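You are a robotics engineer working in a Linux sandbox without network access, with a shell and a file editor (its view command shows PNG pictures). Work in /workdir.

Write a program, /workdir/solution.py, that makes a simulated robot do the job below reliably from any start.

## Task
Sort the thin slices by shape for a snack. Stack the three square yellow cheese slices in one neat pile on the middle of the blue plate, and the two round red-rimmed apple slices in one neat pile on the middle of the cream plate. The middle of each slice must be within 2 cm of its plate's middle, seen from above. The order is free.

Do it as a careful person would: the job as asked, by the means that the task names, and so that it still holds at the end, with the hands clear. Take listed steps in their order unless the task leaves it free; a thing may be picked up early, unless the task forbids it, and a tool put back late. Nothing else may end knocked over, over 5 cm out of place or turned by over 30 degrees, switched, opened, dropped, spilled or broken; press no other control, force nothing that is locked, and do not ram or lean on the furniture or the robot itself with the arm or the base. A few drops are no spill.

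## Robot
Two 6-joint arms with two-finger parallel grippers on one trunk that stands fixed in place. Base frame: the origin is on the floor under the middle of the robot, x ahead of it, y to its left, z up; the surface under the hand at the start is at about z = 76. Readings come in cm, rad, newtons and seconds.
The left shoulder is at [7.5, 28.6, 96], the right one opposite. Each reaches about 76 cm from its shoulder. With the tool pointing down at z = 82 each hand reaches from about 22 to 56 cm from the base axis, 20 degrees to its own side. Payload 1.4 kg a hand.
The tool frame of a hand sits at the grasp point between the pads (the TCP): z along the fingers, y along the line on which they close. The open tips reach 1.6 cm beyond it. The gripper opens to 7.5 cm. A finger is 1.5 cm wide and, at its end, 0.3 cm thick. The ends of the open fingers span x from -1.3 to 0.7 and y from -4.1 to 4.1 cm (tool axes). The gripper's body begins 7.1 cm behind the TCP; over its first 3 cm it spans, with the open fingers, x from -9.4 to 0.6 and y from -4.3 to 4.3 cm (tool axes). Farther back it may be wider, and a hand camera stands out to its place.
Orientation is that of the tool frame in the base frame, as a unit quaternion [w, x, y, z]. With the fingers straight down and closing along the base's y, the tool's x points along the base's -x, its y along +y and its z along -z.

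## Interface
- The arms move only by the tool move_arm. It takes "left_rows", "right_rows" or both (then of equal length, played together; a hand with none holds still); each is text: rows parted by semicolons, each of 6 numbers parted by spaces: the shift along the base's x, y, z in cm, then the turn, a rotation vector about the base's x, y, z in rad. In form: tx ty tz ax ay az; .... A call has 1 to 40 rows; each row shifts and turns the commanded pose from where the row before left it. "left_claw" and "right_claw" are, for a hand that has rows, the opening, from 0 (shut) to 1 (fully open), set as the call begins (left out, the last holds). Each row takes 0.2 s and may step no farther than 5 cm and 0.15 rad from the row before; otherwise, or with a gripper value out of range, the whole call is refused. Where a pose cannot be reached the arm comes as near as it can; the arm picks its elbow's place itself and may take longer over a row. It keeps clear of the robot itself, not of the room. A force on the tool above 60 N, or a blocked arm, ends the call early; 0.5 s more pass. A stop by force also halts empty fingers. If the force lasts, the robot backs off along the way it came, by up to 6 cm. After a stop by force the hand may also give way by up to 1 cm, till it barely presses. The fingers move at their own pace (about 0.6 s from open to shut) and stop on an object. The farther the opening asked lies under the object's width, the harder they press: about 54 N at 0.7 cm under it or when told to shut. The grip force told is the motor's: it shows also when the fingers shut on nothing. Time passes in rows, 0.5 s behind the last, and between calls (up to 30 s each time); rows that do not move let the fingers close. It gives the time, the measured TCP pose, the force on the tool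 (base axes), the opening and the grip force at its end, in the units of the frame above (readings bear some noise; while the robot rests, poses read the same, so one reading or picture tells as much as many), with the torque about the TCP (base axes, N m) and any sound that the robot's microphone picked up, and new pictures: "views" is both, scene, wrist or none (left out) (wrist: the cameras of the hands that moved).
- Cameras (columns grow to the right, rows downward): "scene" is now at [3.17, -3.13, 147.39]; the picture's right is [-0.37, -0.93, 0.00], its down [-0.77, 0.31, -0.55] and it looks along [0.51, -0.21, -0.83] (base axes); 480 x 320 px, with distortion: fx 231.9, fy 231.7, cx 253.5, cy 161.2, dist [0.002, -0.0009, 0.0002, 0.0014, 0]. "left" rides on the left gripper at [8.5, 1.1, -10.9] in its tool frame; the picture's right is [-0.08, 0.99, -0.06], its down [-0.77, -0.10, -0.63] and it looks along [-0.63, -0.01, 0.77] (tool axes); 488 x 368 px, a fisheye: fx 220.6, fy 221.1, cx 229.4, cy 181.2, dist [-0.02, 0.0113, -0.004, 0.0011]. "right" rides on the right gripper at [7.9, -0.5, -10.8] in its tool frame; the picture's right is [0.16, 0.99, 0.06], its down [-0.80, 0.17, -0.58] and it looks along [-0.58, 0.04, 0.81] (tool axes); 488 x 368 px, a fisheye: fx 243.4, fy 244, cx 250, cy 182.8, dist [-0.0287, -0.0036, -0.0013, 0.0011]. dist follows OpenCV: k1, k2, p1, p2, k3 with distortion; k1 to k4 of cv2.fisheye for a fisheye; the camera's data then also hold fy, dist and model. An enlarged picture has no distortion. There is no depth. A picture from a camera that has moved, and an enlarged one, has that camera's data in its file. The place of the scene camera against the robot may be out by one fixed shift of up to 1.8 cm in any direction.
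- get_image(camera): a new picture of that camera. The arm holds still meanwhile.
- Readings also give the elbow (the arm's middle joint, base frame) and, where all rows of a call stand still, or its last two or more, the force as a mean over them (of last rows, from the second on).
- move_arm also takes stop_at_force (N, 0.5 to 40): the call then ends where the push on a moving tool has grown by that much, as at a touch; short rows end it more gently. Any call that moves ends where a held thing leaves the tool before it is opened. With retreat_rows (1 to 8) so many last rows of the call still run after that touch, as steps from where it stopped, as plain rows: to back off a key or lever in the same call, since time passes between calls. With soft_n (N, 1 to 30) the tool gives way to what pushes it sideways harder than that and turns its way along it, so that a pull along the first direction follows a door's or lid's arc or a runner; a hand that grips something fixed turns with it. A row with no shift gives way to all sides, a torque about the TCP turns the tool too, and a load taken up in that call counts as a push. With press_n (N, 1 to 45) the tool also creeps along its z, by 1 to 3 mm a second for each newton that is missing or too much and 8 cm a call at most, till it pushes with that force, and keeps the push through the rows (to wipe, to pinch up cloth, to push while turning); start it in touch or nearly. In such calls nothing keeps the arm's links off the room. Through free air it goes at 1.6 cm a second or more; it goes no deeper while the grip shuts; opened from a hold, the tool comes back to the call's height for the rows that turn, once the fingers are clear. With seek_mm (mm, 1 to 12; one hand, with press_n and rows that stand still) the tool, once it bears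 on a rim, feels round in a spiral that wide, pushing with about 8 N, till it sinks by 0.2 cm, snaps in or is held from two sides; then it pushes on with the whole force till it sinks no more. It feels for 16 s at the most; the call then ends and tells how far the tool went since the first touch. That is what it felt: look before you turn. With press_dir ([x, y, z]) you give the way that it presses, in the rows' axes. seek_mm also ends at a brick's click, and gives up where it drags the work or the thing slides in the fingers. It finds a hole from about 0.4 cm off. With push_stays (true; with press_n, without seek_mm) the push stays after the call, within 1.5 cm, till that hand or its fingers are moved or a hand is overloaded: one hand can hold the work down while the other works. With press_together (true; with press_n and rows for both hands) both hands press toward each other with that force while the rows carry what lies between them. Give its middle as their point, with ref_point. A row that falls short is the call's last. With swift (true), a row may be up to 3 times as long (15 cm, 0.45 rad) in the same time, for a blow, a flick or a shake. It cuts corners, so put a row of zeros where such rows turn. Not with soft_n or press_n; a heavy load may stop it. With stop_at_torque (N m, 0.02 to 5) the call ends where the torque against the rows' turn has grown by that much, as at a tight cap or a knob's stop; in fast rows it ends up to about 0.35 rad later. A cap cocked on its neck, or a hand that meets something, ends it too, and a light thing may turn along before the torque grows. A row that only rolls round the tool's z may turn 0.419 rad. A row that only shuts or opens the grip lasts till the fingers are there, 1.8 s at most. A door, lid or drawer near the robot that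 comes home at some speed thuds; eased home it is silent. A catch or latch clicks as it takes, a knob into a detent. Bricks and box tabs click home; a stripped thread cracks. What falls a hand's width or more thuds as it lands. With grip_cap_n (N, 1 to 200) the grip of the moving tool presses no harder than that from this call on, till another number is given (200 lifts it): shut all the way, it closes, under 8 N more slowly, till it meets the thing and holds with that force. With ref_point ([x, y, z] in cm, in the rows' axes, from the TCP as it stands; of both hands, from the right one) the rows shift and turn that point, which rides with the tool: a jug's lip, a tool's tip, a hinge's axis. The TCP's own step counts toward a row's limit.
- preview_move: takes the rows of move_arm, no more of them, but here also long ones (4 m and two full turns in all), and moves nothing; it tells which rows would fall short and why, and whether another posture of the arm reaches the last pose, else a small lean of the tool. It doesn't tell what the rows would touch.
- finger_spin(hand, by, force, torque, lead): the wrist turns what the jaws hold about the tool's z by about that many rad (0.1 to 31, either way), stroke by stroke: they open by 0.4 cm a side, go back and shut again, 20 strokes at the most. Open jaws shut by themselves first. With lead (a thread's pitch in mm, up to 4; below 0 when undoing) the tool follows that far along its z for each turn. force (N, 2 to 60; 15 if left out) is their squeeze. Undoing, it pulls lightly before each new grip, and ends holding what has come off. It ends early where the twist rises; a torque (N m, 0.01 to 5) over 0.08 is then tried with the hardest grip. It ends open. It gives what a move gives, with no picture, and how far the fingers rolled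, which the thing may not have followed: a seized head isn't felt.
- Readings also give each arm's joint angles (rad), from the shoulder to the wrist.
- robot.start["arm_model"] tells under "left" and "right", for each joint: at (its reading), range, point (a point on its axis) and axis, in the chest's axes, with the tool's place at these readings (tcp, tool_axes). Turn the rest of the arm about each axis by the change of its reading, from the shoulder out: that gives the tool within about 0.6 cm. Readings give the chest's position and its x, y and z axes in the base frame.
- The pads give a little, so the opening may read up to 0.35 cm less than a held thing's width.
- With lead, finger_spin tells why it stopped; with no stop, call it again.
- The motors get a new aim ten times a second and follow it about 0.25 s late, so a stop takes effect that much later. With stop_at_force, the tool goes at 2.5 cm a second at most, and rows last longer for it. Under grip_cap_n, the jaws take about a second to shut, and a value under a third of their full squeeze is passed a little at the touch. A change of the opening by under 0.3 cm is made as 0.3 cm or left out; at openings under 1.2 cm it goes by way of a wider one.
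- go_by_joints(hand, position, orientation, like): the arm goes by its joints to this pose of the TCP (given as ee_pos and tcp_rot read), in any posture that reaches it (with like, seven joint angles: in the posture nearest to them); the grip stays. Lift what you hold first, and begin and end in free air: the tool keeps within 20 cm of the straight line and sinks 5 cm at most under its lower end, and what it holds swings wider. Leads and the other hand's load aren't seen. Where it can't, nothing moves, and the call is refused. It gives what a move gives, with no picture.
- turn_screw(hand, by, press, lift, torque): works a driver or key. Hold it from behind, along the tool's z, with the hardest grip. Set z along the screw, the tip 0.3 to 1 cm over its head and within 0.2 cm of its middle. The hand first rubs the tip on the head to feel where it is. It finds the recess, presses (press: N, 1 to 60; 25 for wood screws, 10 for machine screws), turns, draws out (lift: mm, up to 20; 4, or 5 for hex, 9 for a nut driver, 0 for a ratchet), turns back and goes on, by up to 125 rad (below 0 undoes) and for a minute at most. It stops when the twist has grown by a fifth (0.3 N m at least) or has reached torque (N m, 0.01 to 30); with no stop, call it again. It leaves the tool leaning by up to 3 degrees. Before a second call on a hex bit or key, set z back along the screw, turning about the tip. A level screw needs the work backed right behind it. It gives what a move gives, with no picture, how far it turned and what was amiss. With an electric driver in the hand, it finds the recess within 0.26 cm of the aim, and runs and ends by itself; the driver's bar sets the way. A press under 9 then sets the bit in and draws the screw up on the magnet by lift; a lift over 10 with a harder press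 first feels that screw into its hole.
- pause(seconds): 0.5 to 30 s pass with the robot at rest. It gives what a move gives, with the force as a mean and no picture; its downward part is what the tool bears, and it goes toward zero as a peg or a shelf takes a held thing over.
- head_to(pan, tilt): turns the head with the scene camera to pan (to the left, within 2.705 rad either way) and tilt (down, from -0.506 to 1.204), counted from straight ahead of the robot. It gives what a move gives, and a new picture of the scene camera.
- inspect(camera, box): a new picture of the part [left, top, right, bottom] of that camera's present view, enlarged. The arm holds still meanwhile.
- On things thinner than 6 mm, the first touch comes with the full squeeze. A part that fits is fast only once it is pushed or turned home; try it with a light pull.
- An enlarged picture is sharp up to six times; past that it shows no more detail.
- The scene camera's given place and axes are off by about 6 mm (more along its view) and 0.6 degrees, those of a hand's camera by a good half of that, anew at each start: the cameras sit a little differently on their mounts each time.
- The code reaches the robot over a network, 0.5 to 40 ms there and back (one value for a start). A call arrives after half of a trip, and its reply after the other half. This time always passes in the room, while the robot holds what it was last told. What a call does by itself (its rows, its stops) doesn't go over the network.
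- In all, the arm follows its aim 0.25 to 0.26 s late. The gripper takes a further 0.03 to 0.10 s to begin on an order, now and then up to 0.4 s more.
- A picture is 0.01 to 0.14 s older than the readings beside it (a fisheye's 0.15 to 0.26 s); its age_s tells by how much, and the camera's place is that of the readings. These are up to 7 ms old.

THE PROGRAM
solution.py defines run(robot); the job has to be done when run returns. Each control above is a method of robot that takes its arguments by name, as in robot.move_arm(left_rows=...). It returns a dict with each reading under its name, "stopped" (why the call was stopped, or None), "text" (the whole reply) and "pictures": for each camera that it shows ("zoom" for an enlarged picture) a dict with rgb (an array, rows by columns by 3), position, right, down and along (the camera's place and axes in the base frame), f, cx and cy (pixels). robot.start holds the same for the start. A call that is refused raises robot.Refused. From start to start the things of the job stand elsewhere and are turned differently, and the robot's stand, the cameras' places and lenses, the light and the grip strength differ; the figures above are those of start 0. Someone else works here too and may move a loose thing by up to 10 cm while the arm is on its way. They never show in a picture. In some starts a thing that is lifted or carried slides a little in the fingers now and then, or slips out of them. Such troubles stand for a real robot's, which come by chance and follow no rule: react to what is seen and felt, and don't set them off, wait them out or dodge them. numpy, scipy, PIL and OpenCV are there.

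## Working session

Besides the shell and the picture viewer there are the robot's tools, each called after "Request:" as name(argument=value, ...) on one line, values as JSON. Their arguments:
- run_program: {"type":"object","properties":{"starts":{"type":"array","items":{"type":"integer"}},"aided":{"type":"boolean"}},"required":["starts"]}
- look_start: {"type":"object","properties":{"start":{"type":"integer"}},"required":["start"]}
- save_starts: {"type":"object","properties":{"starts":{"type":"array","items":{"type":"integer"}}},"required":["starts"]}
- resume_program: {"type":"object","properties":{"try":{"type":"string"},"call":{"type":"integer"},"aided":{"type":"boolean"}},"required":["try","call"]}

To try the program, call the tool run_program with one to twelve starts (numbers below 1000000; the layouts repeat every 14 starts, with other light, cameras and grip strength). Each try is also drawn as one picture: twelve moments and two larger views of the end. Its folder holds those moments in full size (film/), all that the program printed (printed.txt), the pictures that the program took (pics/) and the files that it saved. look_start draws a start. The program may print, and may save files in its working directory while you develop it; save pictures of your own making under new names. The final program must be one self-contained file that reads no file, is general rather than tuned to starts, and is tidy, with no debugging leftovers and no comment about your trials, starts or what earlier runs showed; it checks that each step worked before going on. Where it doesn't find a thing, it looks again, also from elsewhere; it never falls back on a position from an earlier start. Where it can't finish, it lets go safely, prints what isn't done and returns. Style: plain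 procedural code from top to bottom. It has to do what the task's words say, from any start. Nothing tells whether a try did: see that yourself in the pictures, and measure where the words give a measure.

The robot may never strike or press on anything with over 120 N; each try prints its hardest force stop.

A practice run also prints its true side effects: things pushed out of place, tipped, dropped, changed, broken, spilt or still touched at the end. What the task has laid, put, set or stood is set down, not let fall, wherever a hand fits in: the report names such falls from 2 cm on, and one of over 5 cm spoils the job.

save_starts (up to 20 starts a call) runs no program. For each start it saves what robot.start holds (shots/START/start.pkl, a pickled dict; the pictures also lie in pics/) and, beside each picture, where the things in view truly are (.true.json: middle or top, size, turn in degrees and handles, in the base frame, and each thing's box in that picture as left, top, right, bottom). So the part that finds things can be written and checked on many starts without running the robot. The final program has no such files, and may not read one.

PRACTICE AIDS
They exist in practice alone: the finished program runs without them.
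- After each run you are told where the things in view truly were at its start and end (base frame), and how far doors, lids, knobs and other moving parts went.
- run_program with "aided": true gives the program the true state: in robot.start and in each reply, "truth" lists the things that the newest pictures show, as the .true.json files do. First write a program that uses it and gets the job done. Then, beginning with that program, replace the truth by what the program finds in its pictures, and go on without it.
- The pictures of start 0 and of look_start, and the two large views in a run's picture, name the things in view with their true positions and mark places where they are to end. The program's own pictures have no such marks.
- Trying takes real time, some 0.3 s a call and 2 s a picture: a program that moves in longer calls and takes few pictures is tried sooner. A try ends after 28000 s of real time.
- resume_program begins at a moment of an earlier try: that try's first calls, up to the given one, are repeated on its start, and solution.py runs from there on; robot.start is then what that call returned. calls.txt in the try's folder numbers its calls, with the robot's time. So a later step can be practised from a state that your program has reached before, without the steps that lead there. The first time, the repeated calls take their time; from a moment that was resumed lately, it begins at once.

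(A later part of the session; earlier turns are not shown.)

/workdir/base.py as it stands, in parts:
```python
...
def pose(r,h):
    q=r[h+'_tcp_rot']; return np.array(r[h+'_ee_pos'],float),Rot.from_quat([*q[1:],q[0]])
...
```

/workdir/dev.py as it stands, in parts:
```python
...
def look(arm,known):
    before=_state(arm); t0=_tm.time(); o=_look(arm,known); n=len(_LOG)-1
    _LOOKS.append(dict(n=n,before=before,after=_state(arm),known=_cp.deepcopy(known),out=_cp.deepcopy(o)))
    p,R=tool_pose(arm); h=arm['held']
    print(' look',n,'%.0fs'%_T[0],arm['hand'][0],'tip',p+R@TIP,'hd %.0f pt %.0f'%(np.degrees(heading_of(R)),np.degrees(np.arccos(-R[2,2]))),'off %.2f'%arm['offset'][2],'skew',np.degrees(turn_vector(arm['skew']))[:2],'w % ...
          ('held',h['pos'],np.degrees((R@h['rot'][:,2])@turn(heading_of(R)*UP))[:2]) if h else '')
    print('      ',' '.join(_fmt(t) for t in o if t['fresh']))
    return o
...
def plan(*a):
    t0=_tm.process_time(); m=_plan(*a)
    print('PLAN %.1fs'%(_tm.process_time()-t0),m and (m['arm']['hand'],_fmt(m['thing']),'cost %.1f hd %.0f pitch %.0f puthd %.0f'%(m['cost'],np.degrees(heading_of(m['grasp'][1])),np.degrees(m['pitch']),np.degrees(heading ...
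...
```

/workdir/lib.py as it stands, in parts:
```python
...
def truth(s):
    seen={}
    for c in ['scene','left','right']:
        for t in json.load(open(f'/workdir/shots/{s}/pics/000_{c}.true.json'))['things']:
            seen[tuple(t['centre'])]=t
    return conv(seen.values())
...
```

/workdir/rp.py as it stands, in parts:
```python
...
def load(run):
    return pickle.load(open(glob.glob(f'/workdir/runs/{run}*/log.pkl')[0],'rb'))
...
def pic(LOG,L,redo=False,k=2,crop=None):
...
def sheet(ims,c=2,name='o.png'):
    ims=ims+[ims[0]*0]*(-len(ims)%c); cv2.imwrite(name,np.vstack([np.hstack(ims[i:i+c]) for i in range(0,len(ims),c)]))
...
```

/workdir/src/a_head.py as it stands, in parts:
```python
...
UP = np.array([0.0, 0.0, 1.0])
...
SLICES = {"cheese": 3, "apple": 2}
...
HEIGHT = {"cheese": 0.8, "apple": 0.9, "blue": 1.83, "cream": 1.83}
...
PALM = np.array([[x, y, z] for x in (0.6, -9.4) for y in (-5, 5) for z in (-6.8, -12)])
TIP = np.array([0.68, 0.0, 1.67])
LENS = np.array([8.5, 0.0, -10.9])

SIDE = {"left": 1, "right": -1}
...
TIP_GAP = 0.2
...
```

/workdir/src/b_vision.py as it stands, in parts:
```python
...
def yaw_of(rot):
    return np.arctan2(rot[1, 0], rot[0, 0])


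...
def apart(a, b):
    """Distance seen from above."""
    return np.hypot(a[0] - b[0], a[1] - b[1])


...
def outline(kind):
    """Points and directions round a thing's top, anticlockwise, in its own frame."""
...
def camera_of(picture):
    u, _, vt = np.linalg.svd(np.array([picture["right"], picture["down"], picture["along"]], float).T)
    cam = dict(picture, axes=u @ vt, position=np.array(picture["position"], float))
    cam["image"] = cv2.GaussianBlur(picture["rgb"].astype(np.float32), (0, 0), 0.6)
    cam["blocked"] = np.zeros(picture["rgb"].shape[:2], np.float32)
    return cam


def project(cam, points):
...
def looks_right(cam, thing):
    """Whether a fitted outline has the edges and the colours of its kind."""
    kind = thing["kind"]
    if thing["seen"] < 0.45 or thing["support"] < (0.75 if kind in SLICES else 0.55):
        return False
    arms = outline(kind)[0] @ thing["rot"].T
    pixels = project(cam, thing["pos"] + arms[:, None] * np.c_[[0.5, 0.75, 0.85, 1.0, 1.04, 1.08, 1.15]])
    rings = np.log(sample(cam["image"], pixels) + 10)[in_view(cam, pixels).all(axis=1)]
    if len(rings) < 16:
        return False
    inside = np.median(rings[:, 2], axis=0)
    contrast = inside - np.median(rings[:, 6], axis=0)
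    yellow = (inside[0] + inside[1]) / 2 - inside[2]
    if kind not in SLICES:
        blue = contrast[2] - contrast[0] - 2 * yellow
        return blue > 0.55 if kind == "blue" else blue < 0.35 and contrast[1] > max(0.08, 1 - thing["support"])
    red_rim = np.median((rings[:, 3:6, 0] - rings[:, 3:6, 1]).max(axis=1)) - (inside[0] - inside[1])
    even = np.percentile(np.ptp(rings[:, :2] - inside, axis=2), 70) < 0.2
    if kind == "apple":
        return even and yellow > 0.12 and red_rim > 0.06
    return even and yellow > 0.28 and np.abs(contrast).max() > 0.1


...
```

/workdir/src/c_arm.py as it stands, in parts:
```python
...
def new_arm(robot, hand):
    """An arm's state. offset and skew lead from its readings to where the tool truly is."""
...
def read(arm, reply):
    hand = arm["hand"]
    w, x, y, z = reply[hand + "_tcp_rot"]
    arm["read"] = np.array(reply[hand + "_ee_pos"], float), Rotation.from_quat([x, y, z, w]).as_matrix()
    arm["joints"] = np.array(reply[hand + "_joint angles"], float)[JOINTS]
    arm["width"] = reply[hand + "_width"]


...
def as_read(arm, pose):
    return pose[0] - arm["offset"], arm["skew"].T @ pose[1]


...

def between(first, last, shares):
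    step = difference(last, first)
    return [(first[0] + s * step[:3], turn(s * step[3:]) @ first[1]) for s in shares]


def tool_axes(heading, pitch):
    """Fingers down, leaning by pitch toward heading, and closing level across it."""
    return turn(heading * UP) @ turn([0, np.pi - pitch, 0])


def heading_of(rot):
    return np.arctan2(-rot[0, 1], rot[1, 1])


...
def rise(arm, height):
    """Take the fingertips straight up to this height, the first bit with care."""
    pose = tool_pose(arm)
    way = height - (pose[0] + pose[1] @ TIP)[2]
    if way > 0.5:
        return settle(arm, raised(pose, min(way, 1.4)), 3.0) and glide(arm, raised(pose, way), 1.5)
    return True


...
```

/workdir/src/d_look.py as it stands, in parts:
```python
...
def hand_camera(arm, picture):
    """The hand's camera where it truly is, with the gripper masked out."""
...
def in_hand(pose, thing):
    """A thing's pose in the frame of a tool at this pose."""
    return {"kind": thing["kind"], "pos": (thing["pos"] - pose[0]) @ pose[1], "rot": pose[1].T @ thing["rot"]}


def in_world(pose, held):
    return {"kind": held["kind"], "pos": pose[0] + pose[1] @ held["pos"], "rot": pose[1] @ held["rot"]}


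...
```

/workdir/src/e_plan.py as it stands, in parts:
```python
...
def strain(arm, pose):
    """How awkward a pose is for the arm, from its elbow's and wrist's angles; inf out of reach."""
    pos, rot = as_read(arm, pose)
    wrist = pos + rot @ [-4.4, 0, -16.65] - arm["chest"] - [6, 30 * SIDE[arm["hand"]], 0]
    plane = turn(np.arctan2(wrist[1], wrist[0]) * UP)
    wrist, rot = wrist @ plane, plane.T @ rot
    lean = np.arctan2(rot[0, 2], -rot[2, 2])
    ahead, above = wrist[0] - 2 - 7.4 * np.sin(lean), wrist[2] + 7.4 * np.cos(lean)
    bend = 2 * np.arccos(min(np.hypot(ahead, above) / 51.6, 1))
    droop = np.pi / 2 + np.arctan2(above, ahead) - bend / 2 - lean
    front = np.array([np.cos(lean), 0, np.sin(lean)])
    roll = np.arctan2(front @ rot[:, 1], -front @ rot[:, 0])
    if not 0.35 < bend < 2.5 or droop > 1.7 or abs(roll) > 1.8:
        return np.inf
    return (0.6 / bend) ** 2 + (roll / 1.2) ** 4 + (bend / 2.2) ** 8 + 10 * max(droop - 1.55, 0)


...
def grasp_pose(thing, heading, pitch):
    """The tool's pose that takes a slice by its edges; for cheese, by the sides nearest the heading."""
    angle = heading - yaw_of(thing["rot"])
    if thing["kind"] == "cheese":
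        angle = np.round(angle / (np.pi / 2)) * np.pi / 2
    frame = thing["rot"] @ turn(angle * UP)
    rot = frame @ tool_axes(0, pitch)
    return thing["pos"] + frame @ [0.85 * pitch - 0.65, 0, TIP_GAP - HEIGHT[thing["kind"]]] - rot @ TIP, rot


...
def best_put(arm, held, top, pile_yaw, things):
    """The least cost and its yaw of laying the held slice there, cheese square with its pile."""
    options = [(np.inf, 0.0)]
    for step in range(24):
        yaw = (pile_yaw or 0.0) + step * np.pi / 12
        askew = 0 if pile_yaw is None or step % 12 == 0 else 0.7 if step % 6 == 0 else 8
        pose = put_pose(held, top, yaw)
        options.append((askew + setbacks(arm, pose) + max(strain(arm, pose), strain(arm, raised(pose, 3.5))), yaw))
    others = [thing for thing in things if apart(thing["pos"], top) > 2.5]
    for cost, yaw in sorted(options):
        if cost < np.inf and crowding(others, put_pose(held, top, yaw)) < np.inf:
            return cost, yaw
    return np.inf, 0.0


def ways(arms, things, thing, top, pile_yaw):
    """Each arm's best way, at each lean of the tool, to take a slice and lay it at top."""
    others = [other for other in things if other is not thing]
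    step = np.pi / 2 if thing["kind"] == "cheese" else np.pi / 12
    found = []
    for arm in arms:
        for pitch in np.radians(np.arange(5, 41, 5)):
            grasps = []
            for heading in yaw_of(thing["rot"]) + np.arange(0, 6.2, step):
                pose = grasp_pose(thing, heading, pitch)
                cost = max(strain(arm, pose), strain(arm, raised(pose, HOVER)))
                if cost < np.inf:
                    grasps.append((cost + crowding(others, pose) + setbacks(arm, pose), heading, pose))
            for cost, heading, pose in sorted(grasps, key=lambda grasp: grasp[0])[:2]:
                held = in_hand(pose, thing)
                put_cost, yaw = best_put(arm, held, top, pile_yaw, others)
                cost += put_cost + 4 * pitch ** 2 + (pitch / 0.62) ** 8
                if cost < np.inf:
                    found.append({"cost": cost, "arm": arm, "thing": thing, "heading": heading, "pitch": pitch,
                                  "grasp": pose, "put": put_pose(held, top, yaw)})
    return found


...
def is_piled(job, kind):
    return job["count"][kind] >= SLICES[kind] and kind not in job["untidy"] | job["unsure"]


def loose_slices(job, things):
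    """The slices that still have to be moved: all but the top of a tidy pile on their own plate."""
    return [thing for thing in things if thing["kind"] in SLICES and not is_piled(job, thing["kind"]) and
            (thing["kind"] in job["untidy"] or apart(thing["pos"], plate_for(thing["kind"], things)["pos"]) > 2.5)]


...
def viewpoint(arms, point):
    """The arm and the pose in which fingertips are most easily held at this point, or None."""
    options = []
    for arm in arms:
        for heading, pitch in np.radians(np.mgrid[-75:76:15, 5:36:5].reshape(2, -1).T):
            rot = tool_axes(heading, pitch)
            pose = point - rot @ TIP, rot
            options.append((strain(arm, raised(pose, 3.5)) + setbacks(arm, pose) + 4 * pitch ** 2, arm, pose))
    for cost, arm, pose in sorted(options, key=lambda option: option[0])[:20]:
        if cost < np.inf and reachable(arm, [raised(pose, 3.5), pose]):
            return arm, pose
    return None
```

View /workdir/o.png

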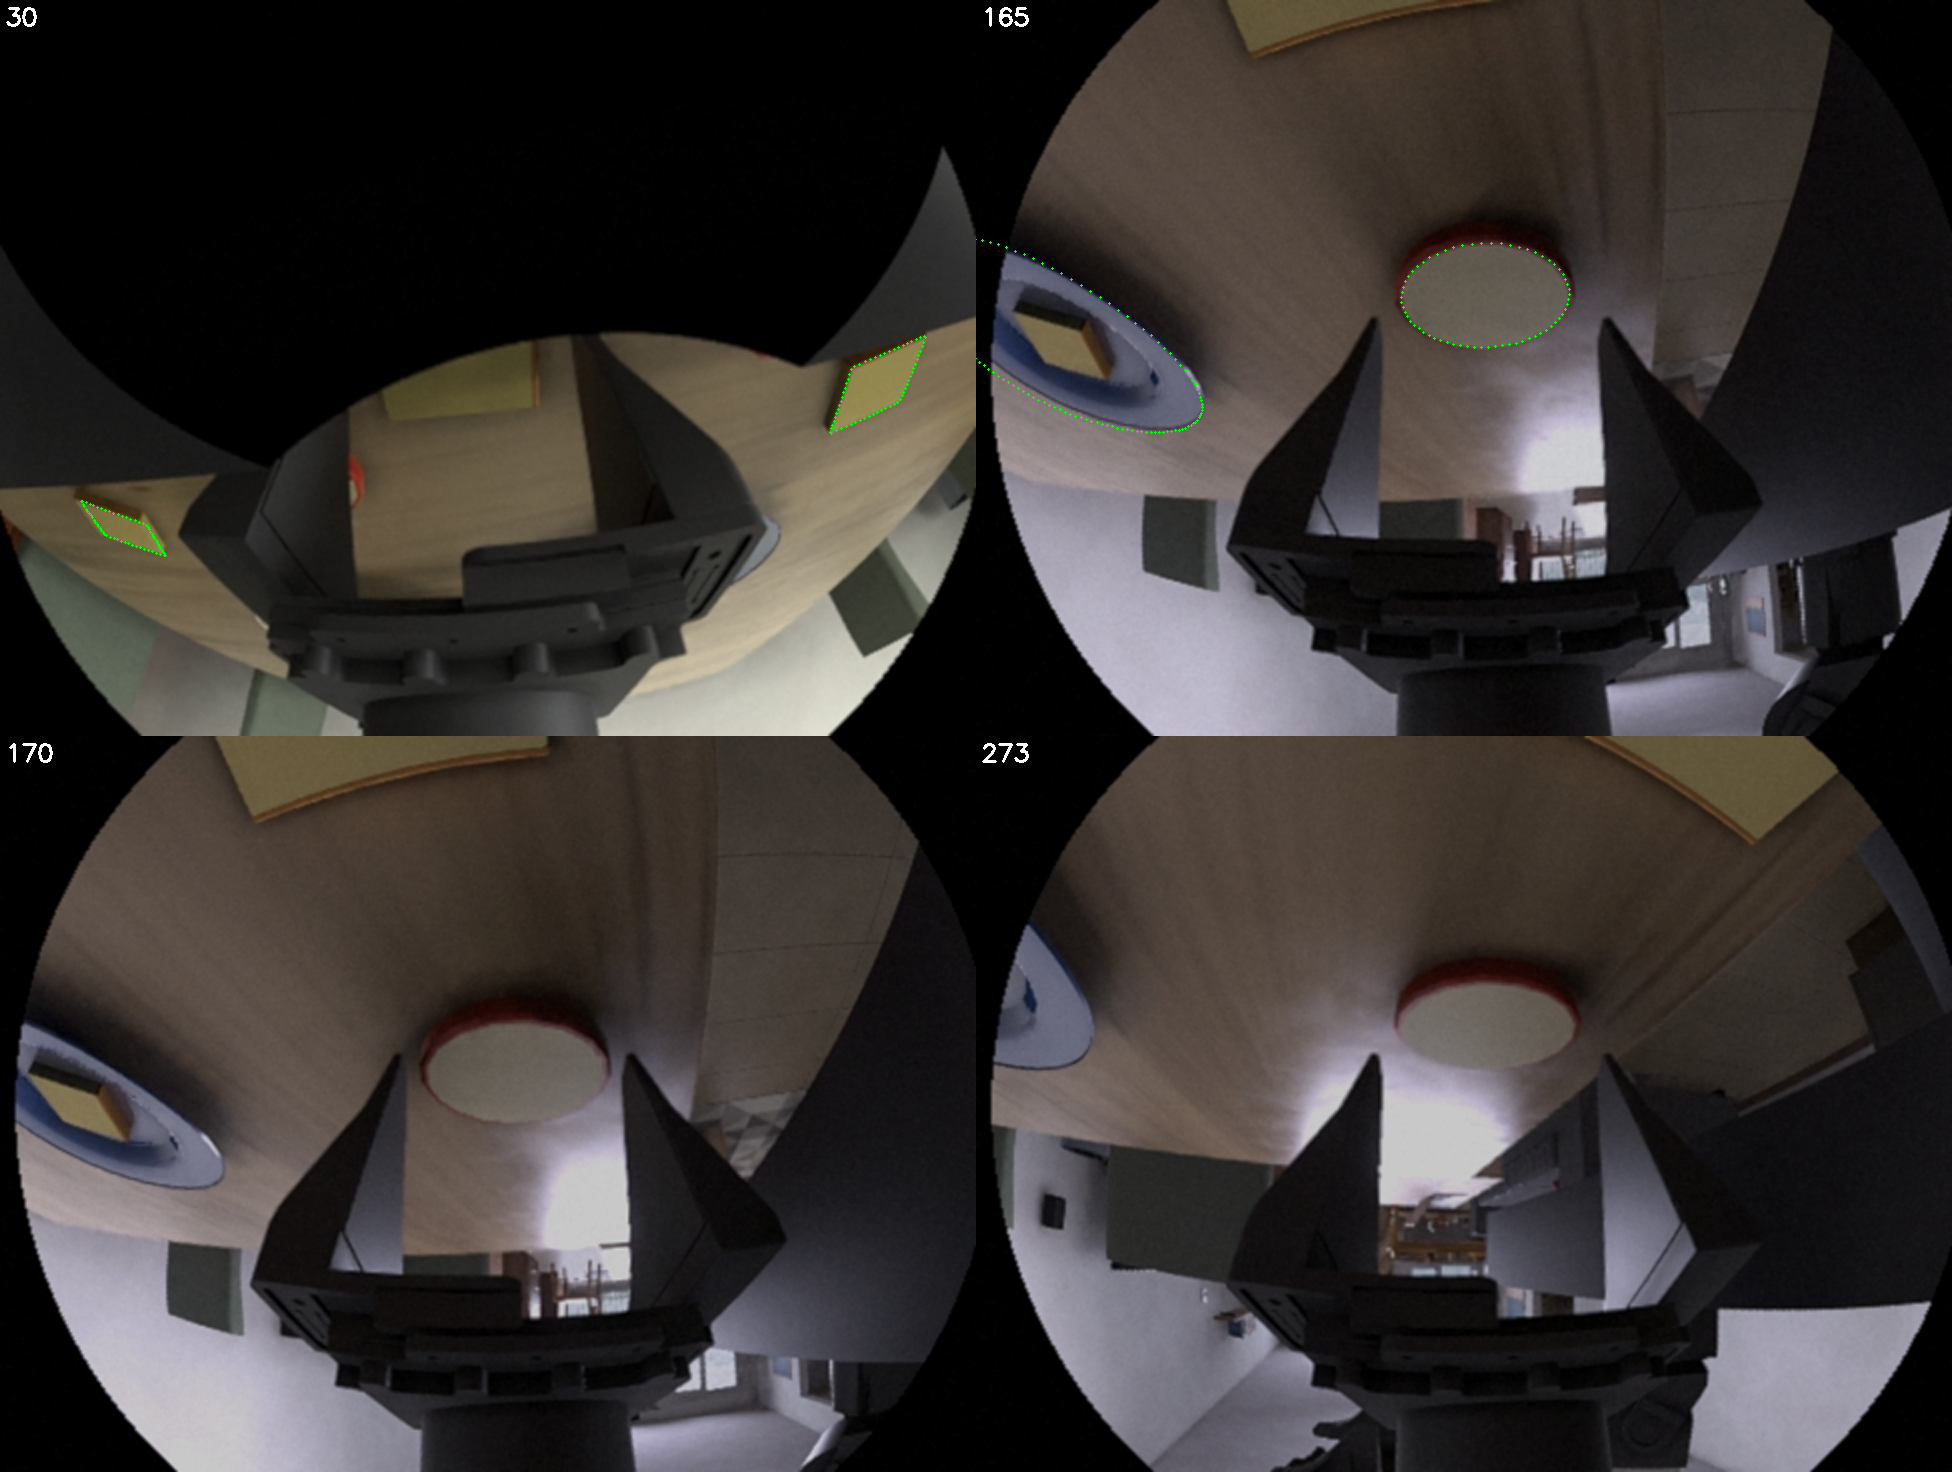

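```bash
cd /workdir && cat > t10.py <<'EOF'
from rp import *
LOG,LK=load('011_start1')
ims=[]
for L in LK:
    if L['n'] in (11,17,19,165,273,170) or (L['n']<12):
        arm=L['after']; cam=hand_camera(arm,LOG[L['n']][2]['pictures'][arm['hand']])
        im=pic(LOG,L,False,2)
        print(L['n'],cam['position']-arm['offset'])
        for (x,z,col) in [(16,84,(0,0,255)),(16,81,(255,0,0)),(17.5,84,(0,255,255))]:
            P=np.c_[np.full(120,x),np.linspace(-45,45,120),np.full(120,z)]+arm['offset']
            for p in project(cam,P): cv2.circle(im,tuple(np.round(p*2).astype(int).tolist()),2,col,-1)
        ims.append(im)
cam=camera_of(LOG[3][2]['pictures']['scene']); im=cv2.resize(cam['rgb'][:,:,::-1],(976,651)); im=np.pad(im,((0,85),(0,0),(0,0)))
for (x,z,col) in [(16,84,(0,0,255)),(16,81,(255,0,0)),(17.5,84,(0,255,255))]:
    P=np.c_[np.full(120,x),np.linspace(-60,60,120),np.full(120,z)]
    for p in project(cam,P): cv2.circle(im,tuple(np.round(p*976/480).astype(int).tolist()),1,col,-1)
sheet(ims[:5]+[im],2)
EOF
python t10.py
```

```text
9 [15.21  6.14 96.78]
17 [14.69  4.72 89.56]
19 [14.48  4.42 89.04]
165 [22.1   4.19 85.77]
170 [22.12  4.27 84.24]
273 [28.57  3.66 83.3 ]
```

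View /workdir/o.png

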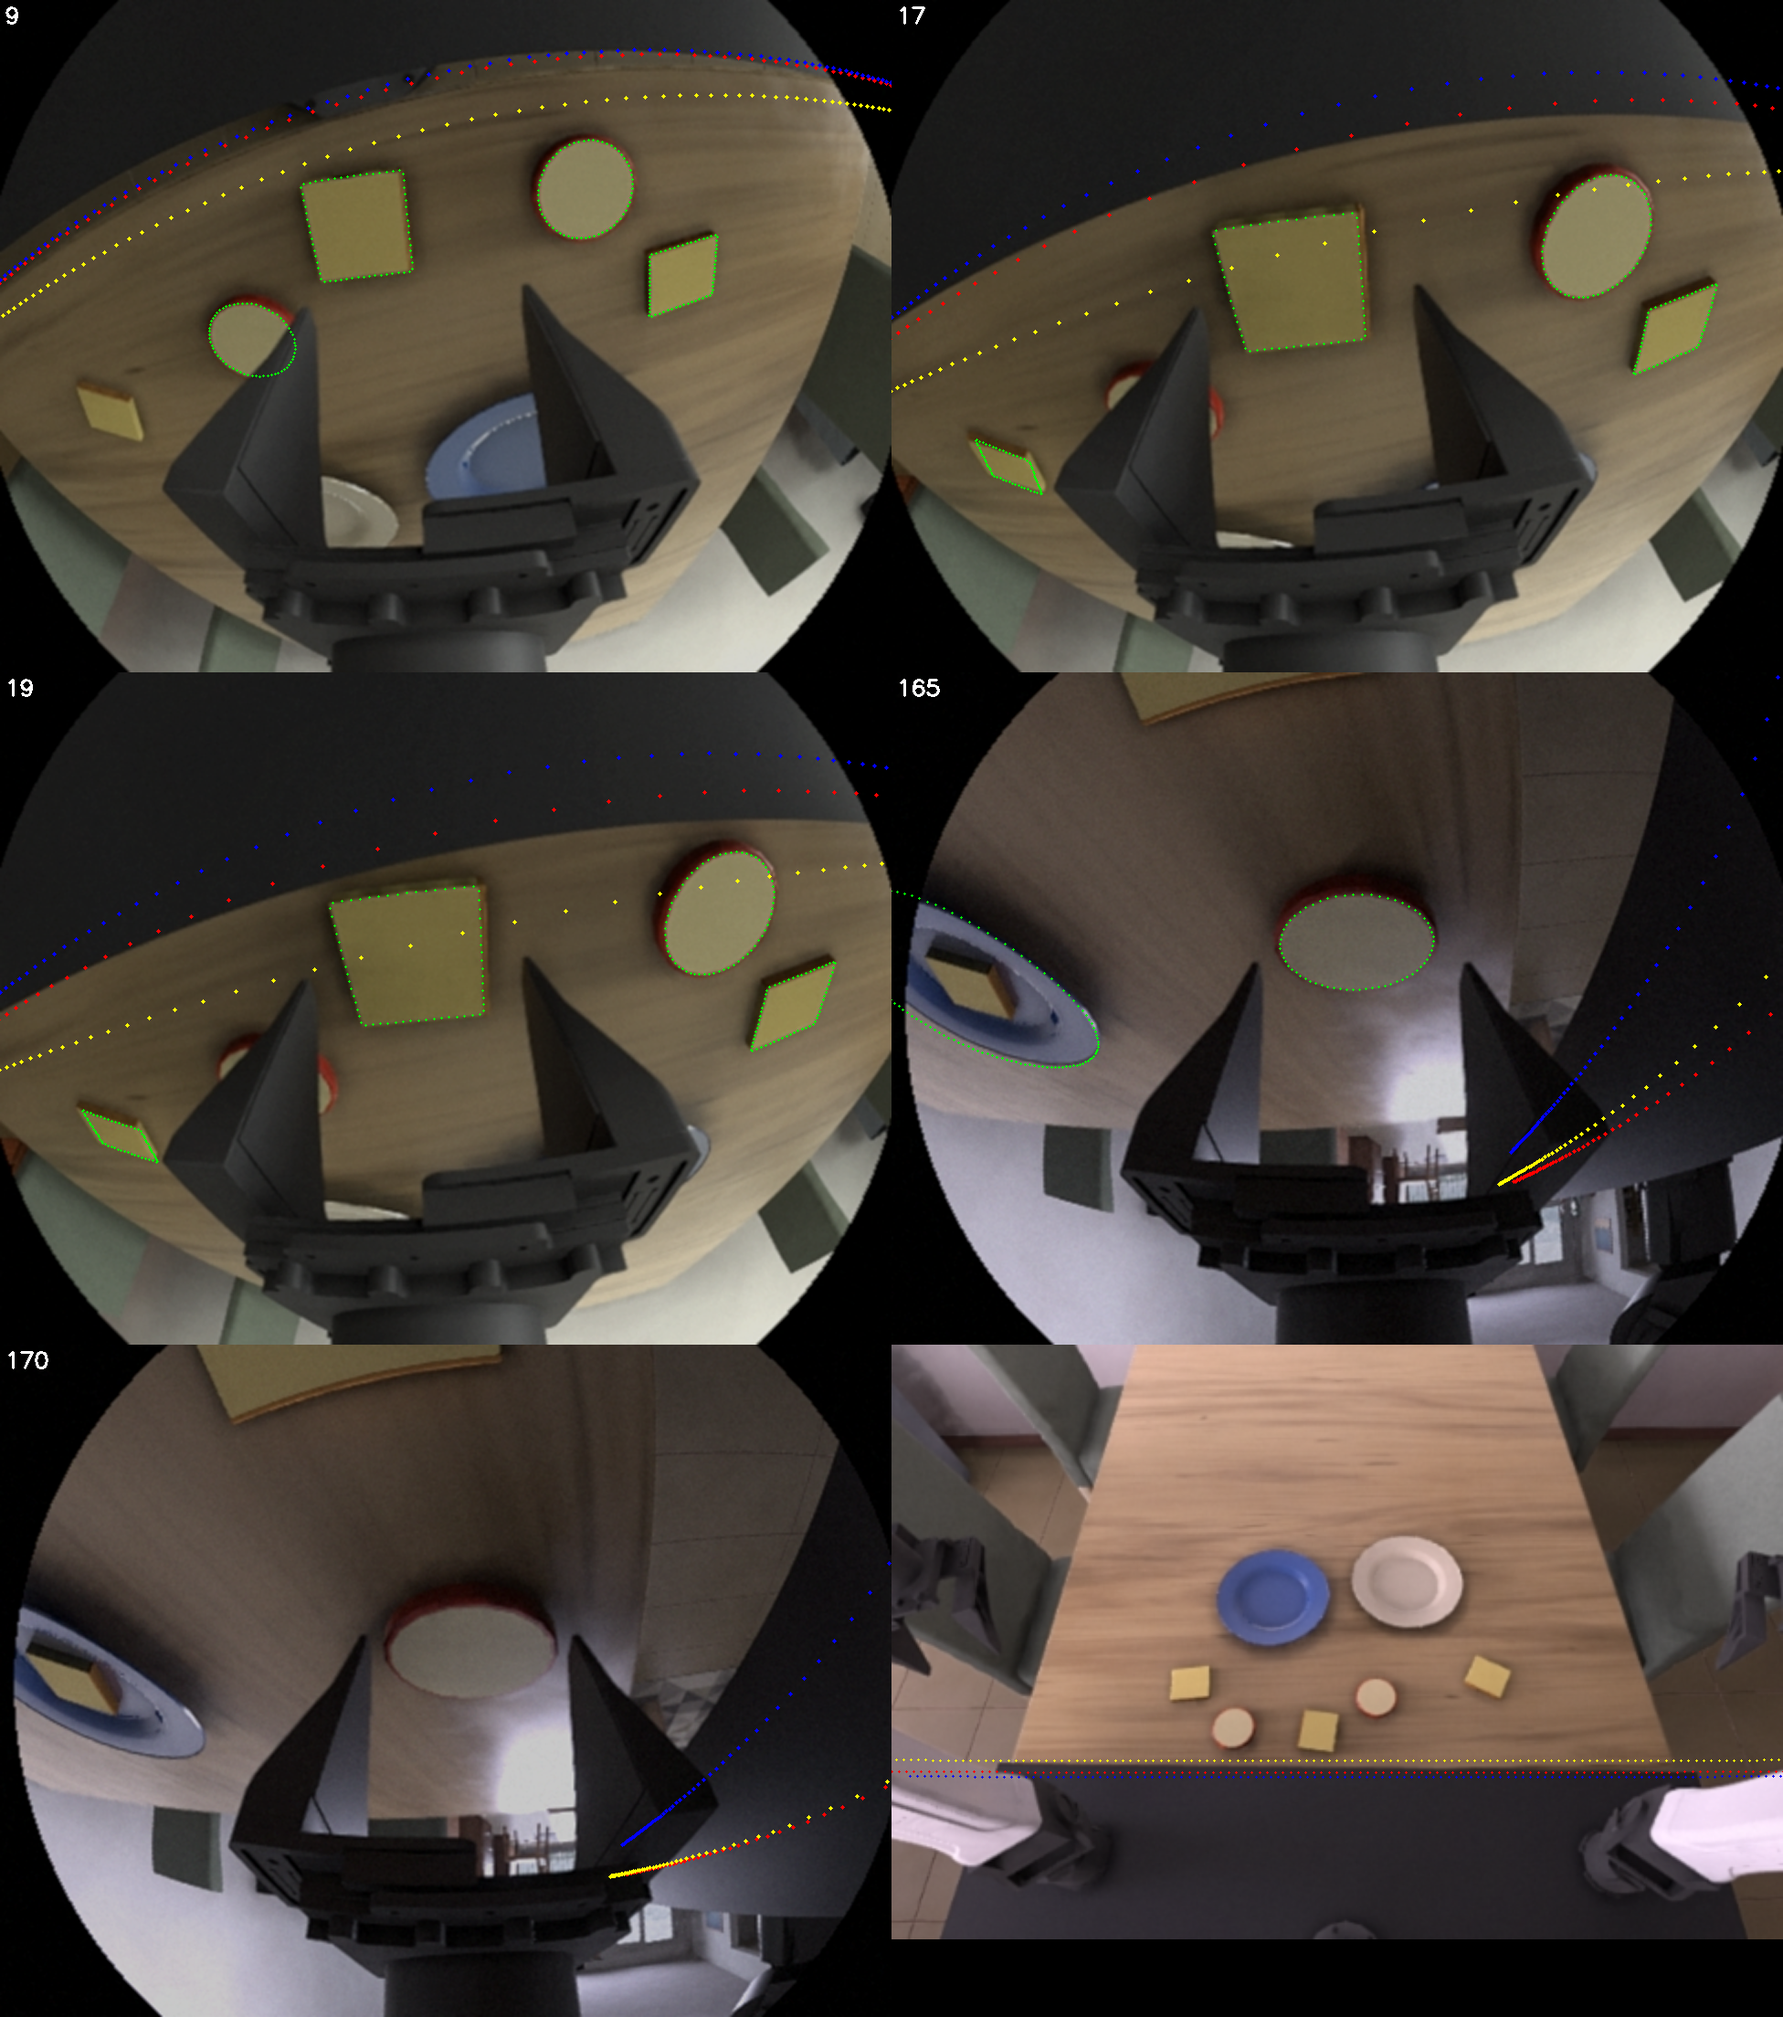

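```bash
cd /workdir && cat > ed.py <<'EOF'
def sub(f,a,b):
    s=open(f).read(); assert s.count(a)==1,(f,a,s.count(a)); open(f,'w').write(s.replace(a,b))
A,B,Cc,D,E,F='src/a_head.py','src/b_vision.py','src/c_arm.py','src/d_look.py','src/e_plan.py','src/f_job.py'
EOF
python - <<'EOF'
from ed import *
sub(A,'''TIP = np.array([0.68, 0.0, 1.67])
LENS = np.array([8.5, 0.0, -10.9])
''','''TIPS = np.array([[0.68, 0.0, 1.67], [-0.61, 0.0, 1.67]])
LENS = np.array([8.5, 0.0, -10.9])
# The top front edge (x, z) of the robot's deck in the base frame, and the parts to keep off it.
DECK = np.array([16.0, 87.0])
BULK = np.array([LENS, LENS + [0, 0, 3], [0.6, 4.3, -7.1], [0.6, -4.3, -7.1], [-9.4, 4.3, -7.1], [-9.4, -4.3, -7.1]])
''')
sub(Cc,'''def between(''','''def tip_height(pose):
    return pose[0][2] + np.min(TIPS @ pose[1][2])


def between(''')
sub(Cc,"way = height - (pose[0] + pose[1] @ TIP)[2]","way = height - tip_height(pose)")
sub(E,'''    rot = frame @ tool_axes(0, pitch)
    return thing["pos"] + frame @ [0.85 * pitch - 0.65, 0, TIP_GAP - HEIGHT[thing["kind"]]] - rot @ TIP, rot
''','''    rot = tool_axes(0, pitch)
    shift = [0.75 * pitch, 0, TIP_GAP - HEIGHT[thing["kind"]]] - rot @ TIPS.mean(axis=0)
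    return thing["pos"] + frame @ (shift + np.ptp(TIPS @ rot[2]) / 2 * UP), frame @ rot
''')
sub(E,"pose = point - rot @ TIP, rot","pose = point - rot @ TIPS[0], rot")
sub(E,'''    """How awkward a pose is for the arm, from its elbow's and wrist's angles; inf out of reach."""
    pos, rot = as_read(arm, pose)
''','''    """How awkward a pose is, by the elbow's and wrist's angles and the deck's nearness; inf out of reach."""
    pos, rot = as_read(arm, pose)
    gap = np.linalg.norm(np.maximum((pos + BULK @ pose[1].T)[:, ::2] - DECK, 0), axis=1).min()
''')
sub(E,'''abs(roll) > 1.8:
        return np.inf
    return (0.6 / bend) ** 2 + (roll / 1.2) ** 4 + (bend / 2.2) ** 8 + 10 * max(droop - 1.55, 0)''','''abs(roll) > 1.8 or gap < 1.5:
        return np.inf
    return (0.6 / bend) ** 2 + (roll / 1.2) ** 4 + (bend / 2.2) ** 8 + 10 * max(droop - 1.55, 0) + (3 / gap) ** 3''')
sub(E,"for pitch in np.radians(np.arange(5, 41, 5)):","for pitch in np.radians(np.arange(-20, 41, 5)):")
sub(E,"0.7 if step % 6 == 0","1.2 if step % 6 == 0")
sub(B,"return even and yellow > 0.12 and red_rim > 0.06","return even and yellow > 0 and red_rim > max(0.06, 0.2 - yellow)")
sub('dev.py',"'tip',p+R@TIP,","'tip',np.r_[(p+R@TIPS[0])[:2],tip_height((p,R))],")
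sub('dev.py',"np.degrees(np.arccos(-R[2,2])))","np.degrees(np.arctan2(-R[2,0],-R[2,2])))")
EOF
cat t5.py | head -50
```

```text
import pickle,numpy as np
np.set_printoptions(precision=2,suppress=True,linewidth=220)
O=pickle.load(open('feat.pkl','rb'))
for kind in('cheese','apple','blue','cream'):
  for sc in (0,1):
    for lab in('cheese','apple','blue','cream','none'):
        v=[o for o in O if o['kind']==kind and o['lab']==lab and (o['h']=='scene')==sc and o['seen']>.45 and (o['support']>.6)]
        if v: print(kind,'scene' if sc else 'hand',lab,len(v),' '.join(k+str(np.percentile([o[k] for o in v],[1,50,99])) for k in('support','rim','yellow','bright','blue','uneven')))
```

```bash
cd /workdir && cat > tplan.py <<'EOF'
from lib import *
import sys,time,lib
from multiprocessing import Pool
class R:
    def __init__(s,st): s.start=st
    def preview_move(s,**k): return {'text':'every row is in reach'}
def sim(a):
    s,seed=a
    st=pickle.load(open(f'shots/{s}/start.pkl','rb')); arms=[new_arm(R(st),h) for h in SIDE]
    things=truth(s)
    for t in things: t['pos'][2]=HEIGHT[t['kind']]; t['fresh']=True
    note=''
    if seed:
        rng=np.random.default_rng(seed*100+s)
        while 1:
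            t=things[rng.integers(len(things))]; a=rng.uniform(0,6.3); p=t['pos']+rng.uniform(7,10)*np.array([np.cos(a),np.sin(a),0])
            r=lambda t: 4 if t['kind'] in SLICES else 9.6
            if p[0]-r(t)>18 and all(apart(p,o['pos'])>r(o)+r(t)+.5 for o in things if o is not t): t['pos']=p; note='%s->%s'%(t['kind'],p[:2]); break
    job={"arms": arms, "count": dict.fromkeys(SLICES, 0), "untidy": set(), "unsure": set(), "table": []}
    for thing in things: job["table"] += list((thing["pos"] + outline(thing["kind"])[0][::8] @ thing["rot"].T)[:, :2])
    out=[]
    for i in range(12):
        if all(is_piled(job,k) for k in SLICES): break
        m=plan(job,things,loose_slices(job,things),arms)
        if m is None: out.append('STUCK '+str([(t['kind'],t['pos'][:2],round(np.degrees(yaw_of(t['rot'])))) for t in loose_slices(job,things)])); break
        t=m['thing']; new=dict(in_world(m['put'],in_hand(m['grasp'],t)),fresh=True); k=t['kind']
        things=[o for o in things if o is not t and not (m['spot'] is None and o['kind']==k and apart(o['pos'],new['pos'])<1)]+[new]
        if m['spot'] is None: job['count'][k]+=1
        out.append('%s%s%s p%.0f h%.0f c%.1f'%(m['arm']['hand'][0],k[0].upper(),'*' if m['spot'] is not None else '',np.degrees(m['pitch']),np.degrees(heading_of(m['grasp'][1])),m['cost']))
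    return '%d %s | '%(s,note)+', '.join(out)
if __name__=='__main__':
    with Pool(8) as p:
        for r in p.imap(sim,[(s,seed) for seed in range(int(sys.argv[1]),int(sys.argv[2])) for s in range(14)]): print(r)
EOF
nproc; time OMP_NUM_THREADS=1 python tplan.py 0 1; OMP_NUM_THREADS=1 python tplan.py 1 6 | grep -E "STUCK|p35|p40|p-"
```

```text
2
0  | rA p5 h45 c0.9, rA p5 h63 c1.0, lC p15 h-11 c1.2, lC p15 h-71 c1.2, rC p25 h67 c3.7
1  | rA p15 h61 c1.1, lC p0 h7 c1.2, rA p20 h90 c1.6, lC p10 h-97 c2.4, rC* p0 h-27 c3.6, lC p5 h-30 c1.0
2  | rA p15 h58 c0.9, rA p5 h55 c1.1, lC p15 h-17 c2.1, lC p25 h-108 c2.5, rC p30 h-44 c4.2
3  | lC p10 h-33 c1.0, lC p10 h-94 c1.0, rA p15 h68 c1.1, rA p20 h61 c1.2, lC p30 h-78 c2.6
4  | lC p15 h-44 c1.3, rA p20 h65 c1.5, rA p25 h88 c1.7, lC p10 h14 c2.6, lC p30 h-12 c3.3
5  | rA p15 h63 c1.2, rA p15 h84 c1.5, lC p15 h-61 c1.5, lC p25 h-41 c1.8, lC p15 h-24 c2.8
6  | rA p10 h69 c0.8, lC p5 h2 c1.4, rA p5 h60 c1.4, rC* p0 h-31 c4.2, lC p10 h-30 c0.8, STUCK [('cheese', array([20.1, -8.1]), -5)]
7  | rA p20 h82 c1.5, lC p25 h-96 c1.9, lC p25 h-88 c2.2, rA p30 h81 c2.4, lC p25 h70 c3.1
8  | lC p10 h-97 c1.0, rA p20 h82 c1.2, lC p20 h-91 c1.5, lC p10 h-79 c1.6, rA p15 h78 c2.2
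9  | lC p10 h-12 c1.5, rA p25 h62 c1.6, rA p25 h68 c1.7, lC p10 h-84 c2.8, rC* p5 h51 c3.5, lC p15 h-30 c1.0
10  | rA p10 h65 c0.7, lC p20 h-24 c1.6, rA p-15 h58 c1.8, lC p20 h-70 c2.1, rC* p-5 h7 c5.3, lC p20 h-15 c1.7
11  | rA p20 h15 c1.3, lC p25 h-27 c1.8, rA p25 h45 c1.9, lC p25 h-29 c3.2, rC* p5 h-6 c4.2, lC p25 h-30 c2.8
12  | rA p20 h45 c1.3, rA p15 h42 c1.5, lC p30 h-60 c2.6, lC p30 h-66 c3.0, rC* p0 h12 c5.3, lC p30 h-30 c4.1
13  | lC p10 h-56 c0.9, rA p5 h30 c0.9, rA p10 h68 c1.2, lC p10 h-10 c2.2, rC p25 h51 c3.6
1 apple->[22.72 -8.64] | lC p0 h7 c1.2, rA p20 h90 c1.6, lC p10 h-97 c2.4, rC* p0 h-27 c3.6, lC p5 h-30 c1.0, rA p-10 h61 c3.7
2 cheese->[ 24.52 -30.65] | rA p15 h58 c0.9, rA p5 h55 c1.1, lC p15 h-17 c2.1, lC p25 h-108 c2.5, rC* p-20 h-44 c6.1, lC p20 h-105 c1.7
6 cheese->[27.65 20.93] | rA p10 h69 c0.8, rA p5 h60 c1.4, lC p5 h-88 c2.4, rC* p0 h-31 c3.6, lC p5 h-30 c1.5, STUCK [('cheese', array([20.1, -8.1]), -5)]
10 blue->[62.97 11.43] | rA p10 h65 c0.7, rA p-15 h58 c1.8, lC p30 h-24 c3.5, lC p30 h-70 c4.4, rC* p-5 h7 c7.4, lC p35 h-15 c3.7
13 blue->[51.2  17.11] | rA p5 h30 c0.9, lC p10 h-56 c0.9, rA p10 h68 c1.2, lC p10 h-100 c1.6, rC* p-5 h51 c4.4, lC p10 h-105 c1.3
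6 apple->[33.15 -3.34] | rA p10 h54 c0.8, lC p5 h2 c1.4, rA p5 h60 c1.4, rC* p0 h-31 c4.2, lC p10 h-30 c0.8, STUCK [('cheese', array([20.1, -8.1]), -5)]
8 apple->[ 22.42 -17.77] | lC p10 h-97 c1.0, rA p20 h82 c1.2, lC p20 h-91 c1.5, lC p10 h-79 c1.6, rA p-20 h63 c5.0
10 blue->[47.55 11.97] | rA p10 h65 c0.7, lC p10 h-24 c0.8, rA p-15 h58 c1.8, lC p-10 h20 c2.3, rC* p-5 h7 c4.3, lC p10 h-15 c0.8
6 apple->[34.52  3.67] | rA p15 h54 c0.8, lC p5 h2 c1.4, rA p5 h60 c1.4, rC* p0 h-31 c4.2, lC p10 h-30 c0.8, STUCK [('cheese', array([20.1, -8.1]), -5)]
8 cheese->[26.68 26.86] | lC p10 h-97 c1.0, rA p20 h82 c1.2, lC p20 h-91 c1.5, rA p15 h78 c2.2, lC p-20 h11 c2.9
10 cheese->[41.33 13.24] | rA p10 h65 c0.7, lC p20 h-24 c1.6, rA p-15 h58 c1.8, lC p25 h20 c4.5, rC* p-5 h7 c4.4, lC p20 h-105 c2.0
11 cheese->[25.91  4.06] | rA p20 h15 c1.3, lC p25 h-27 c1.8, rA p25 h45 c1.9, lC p25 h-119 c3.4, lC p35 h-96 c4.2
6 cream->[58.76 -9.69] | lC p5 h2 c1.4, rA p25 h84 c2.1, rA p25 h75 c3.6, rC* p0 h-31 c4.2, lC p10 h-30 c0.8, STUCK [('cheese', array([20.1, -8.1]), -5)]
10 cheese->[ 33.89 -24.2 ] | rA p10 h65 c0.7, lC p20 h-24 c1.6, rA p-15 h58 c1.8, lC p20 h-70 c2.1, rC* p15 h7 c5.8, lC p20 h-30 c1.6
11 blue->[65.69  6.37] | rA p20 h15 c1.3, rA p25 h45 c1.9, lC p40 h-96 c7.0, lC p40 h-27 c7.4, lC p40 h-29 c9.2
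6 cheese->[ 27.74 -27.01] | rA p10 h69 c0.8, lC p5 h2 c1.4, rA p5 h60 c1.4, rC* p-10 h-31 c4.9, lC p10 h-0 c1.0, STUCK [('cheese', array([20.1, -8.1]), -5)]
7 apple->[27.13 31.96] | rA p20 h82 c1.5, lC p25 h-96 c1.9, lC p25 h-88 c2.2, lC p25 h70 c3.1, lA* p-10 h36 c4.7, rA p20 h60 c1.2
10 blue->[47.46  9.97] | rA p10 h65 c0.7, lC p10 h-24 c0.8, lC p5 h-70 c1.1, rA p-15 h58 c1.8, rC* p-5 h7 c4.3, lC p10 h-15 c0.8
13 blue->[54.46 12.46] | rA p5 h30 c0.9, rA p10 h68 c1.2, lC p15 h-56 c1.4, lC p15 h-100 c2.3, rC* p-5 h51 c5.0, lC p20 h-105 c1.7
real	0m42.282s
user	1m17.613s
sys	0m0.171s
```

```bash
cd /workdir && python - <<'EOF'
from lib import *
for l in range(14):
    T=[t for s in range(l,74,14) for t in [min([t for t in truth(s) if t['kind'] in SLICES],key=lambda t:t['pos'][0])]]
    print(l,[(t['kind'][0],*np.round(t['pos'][:2],1).tolist(),round(np.degrees(yaw_of(t['rot'])))) for t in T])
st=pickle.load(open('shots/6/start.pkl','rb'))
class R: start=st
t=min(truth(6),key=lambda t:t['pos'][0]); t['pos'][2]=.8
for h in SIDE:
    arm=new_arm(R,h)
    for hd in (-95,-5,85):
        o=[]
        for p in range(-35,36,5):
            g=grasp_pose(t,np.radians(hd),np.radians(p)); pos=as_read(arm,g)[0]
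            o.append('%d:%.1f/%.1f'%(p,np.linalg.norm(np.maximum((pos + BULK @ g[1].T)[:, ::2] - DECK, 0), axis=1).min(),strain(arm,g)))
        print(h,hd,' '.join(o))
print(st['arm_model']['left']['range'])
EOF
```

```text
0 [('a', 25.6, -3.1, -177), ('a', 25.6, -3.1, -177), ('a', 25.6, -3.1, -177), ('a', 25.6, -3.1, -177), ('a', 25.6, -3.1, -177), ('a', 25.6, -3.1, -177)]
1 [('c', 23.9, 4.4, -7), ('c', 23.9, 4.4, -7), ('c', 23.9, 4.4, -7), ('c', 23.9, 4.4, -7), ('c', 23.9, 4.4, -7), ('c', 23.9, 4.4, -7)]
2 [('c', 24.9, 0.9, -108), ('c', 24.9, 0.9, -108), ('c', 24.9, 0.9, -108), ('c', 24.9, 0.9, -108), ('c', 24.9, 0.9, -108), ('c', 24.9, 0.9, -108)]
3 [('a', 31.2, -6.4, -7), ('a', 31.2, -6.4, -7), ('a', 31.2, -6.4, -7), ('a', 31.2, -6.4, -7), ('a', 31.2, -6.4, -7), ('a', 31.2, -6.4, -7)]
4 [('a', 25.5, 14.7, 58), ('a', 25.5, 14.7, 58), ('a', 25.5, 14.7, 58), ('a', 25.5, 14.7, 58), ('a', 25.5, 14.7, 58)]
5 [('a', 24.7, 13.7, -66), ('a', 24.7, 13.7, -66), ('a', 24.7, 13.7, -66), ('a', 24.7, 13.7, -66), ('a', 24.7, 13.7, -66)]
6 [('c', 20.1, -8.1, -5), ('c', 20.1, -8.1, -5), ('c', 20.1, -8.1, -5), ('c', 20.1, -8.1, -5), ('c', 20.1, -8.1, -5)]
7 [('a', 26.4, 23.2, 21), ('a', 26.4, 23.2, 21), ('a', 26.4, 23.2, 21), ('a', 26.3, 23.3, 21), ('a', 26.4, 23.2, 21)]
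8 [('a', 25.5, -10.8, -147), ('a', 25.5, -10.8, -147), ('a', 25.5, -10.8, -147), ('a', 25.5, -10.8, -147), ('a', 25.5, -10.8, -147)]
9 [('c', 24.5, 3.6, -174), ('c', 24.5, 3.6, -174), ('c', 24.5, 3.6, -174), ('c', 24.5, 3.6, -174), ('c', 24.5, 3.6, -174)]
10 [('a', 22.9, -10.6, -107), ('a', 22.9, -10.6, -107), ('a', 22.9, -10.6, -107), ('a', 22.9, -10.6, -107), ('a', 22.9, -10.6, -107)]
11 [('c', 34.1, 7.6, 61), ('c', 34.1, 7.6, 61), ('c', 34.1, 7.6, 61), ('c', 34.1, 7.6, 61), ('c', 34.1, 7.6, 61)]
12 [('c', 31.9, -5.9, 30), ('c', 31.9, -5.9, 30), ('c', 31.9, -5.9, 30), ('c', 31.9, -5.9, 30), ('c', 31.9, -5.9, 30)]
13 [('a', 24.7, 10.9, -37), ('a', 24.7, 10.9, -37), ('a', 24.7, 10.9, -37), ('a', 24.7, 10.9, -37), ('a', 24.7, 10.9, -37)]
left -95 -35:0.0/inf -30:0.0/inf -25:0.0/inf -20:0.0/inf -15:0.0/inf -10:0.0/inf -5:0.0/inf 0:0.0/inf 5:0.0/inf 10:0.0/inf 15:0.0/inf 20:0.1/inf 25:0.2/inf 30:0.2/inf 35:0.3/inf
left -5 -35:3.2/3.3 -30:2.4/3.1 -25:1.7/5.9 -20:1.3/inf -15:0.8/inf -10:0.2/inf -5:0.0/inf 0:0.0/inf 5:0.0/inf 10:0.0/inf 15:0.0/inf 20:0.0/inf 25:0.0/inf 30:0.0/inf 35:0.0/inf
left 85 -35:0.2/inf -30:0.1/inf -25:0.1/inf -20:0.0/inf -15:0.0/inf -10:0.0/inf -5:0.0/inf 0:0.0/inf 5:0.0/inf 10:0.0/inf 15:0.0/inf 20:0.0/inf 25:0.0/inf 30:0.0/inf 35:0.0/inf
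right -95 -35:0.0/inf -30:0.0/inf -25:0.0/inf -20:0.0/inf -15:0.0/inf -10:0.0/inf -5:0.0/inf 0:0.0/inf 5:0.0/inf 10:0.0/inf 15:0.0/inf 20:0.1/inf 25:0.2/inf 30:0.2/inf 35:0.3/inf
right -5 -35:3.2/1.1 -30:2.4/2.4 -25:1.7/5.6 -20:1.3/inf -15:0.8/inf -10:0.2/inf -5:0.0/inf 0:0.0/inf 5:0.0/inf 10:0.0/inf 15:0.0/inf 20:0.0/inf 25:0.0/inf 30:0.0/inf 35:0.0/inf
right 85 -35:0.2/inf -30:0.1/inf -25:0.1/inf -20:0.0/inf -15:0.0/inf -10:0.0/inf -5:0.0/inf 0:0.0/inf 5:0.0/inf 10:0.0/inf 15:0.0/inf 20:0.0/inf 25:0.0/inf 30:0.0/inf 35:0.0/inf
[[-2.58309, 3.01942], [-1.53589, 2.05949], [0.0, 0.0], [0.03491, 3.05433], [-1.53589, 1.53589], [0.03491, 3.10669], [-2.05949, 2.05949]]
```

Request:
look_start(start=6)

```text
time_s: 0.0
left_ee_pos: [26.84, 5.41, 94.77]
left_tcp_rot: [0.003, 0.001, 1.0, 0.003]
left_ft_force: [0.0, 0.8, 0.0]
left_moment: [0.04, 0.01, 0.0]
left_width: 7.49
left_finger_force: 0.0
left_joint angles: [0.777, 0.311, 0.0, 1.592, 1.237, 1.58, 0.775]
left_elbow: [13.19, 22.9, 121.1]
right_ee_pos: [33.33, -21.18, 99.6]
right_tcp_rot: [0.003, 0.002, 1.0, 0.005]
right_ft_force: [0.2, -0.2, -0.3]
right_moment: [0.03, -0.01, 0.04]
right_width: 7.49
right_finger_force: 0.0
right_joint angles: [0.267, 0.213, 0.0, 1.524, 1.396, 1.562, 0.269]
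right_elbow: [13.3, -28.02, 121.81]
chest position: [-0.01, 0.0, 96.0]
chest axes: [[1.0, 0.0, 0.0], [0.0, 1.0, 0.0], [0.0, 0.0, 1.0]]
head pan, tilt: [-0.274, 0.998]
pictures: runs/012_start6/pics/000_scene.png, runs/012_start6/pics/000_right.png, runs/012_start6/pics/000_left.png
```

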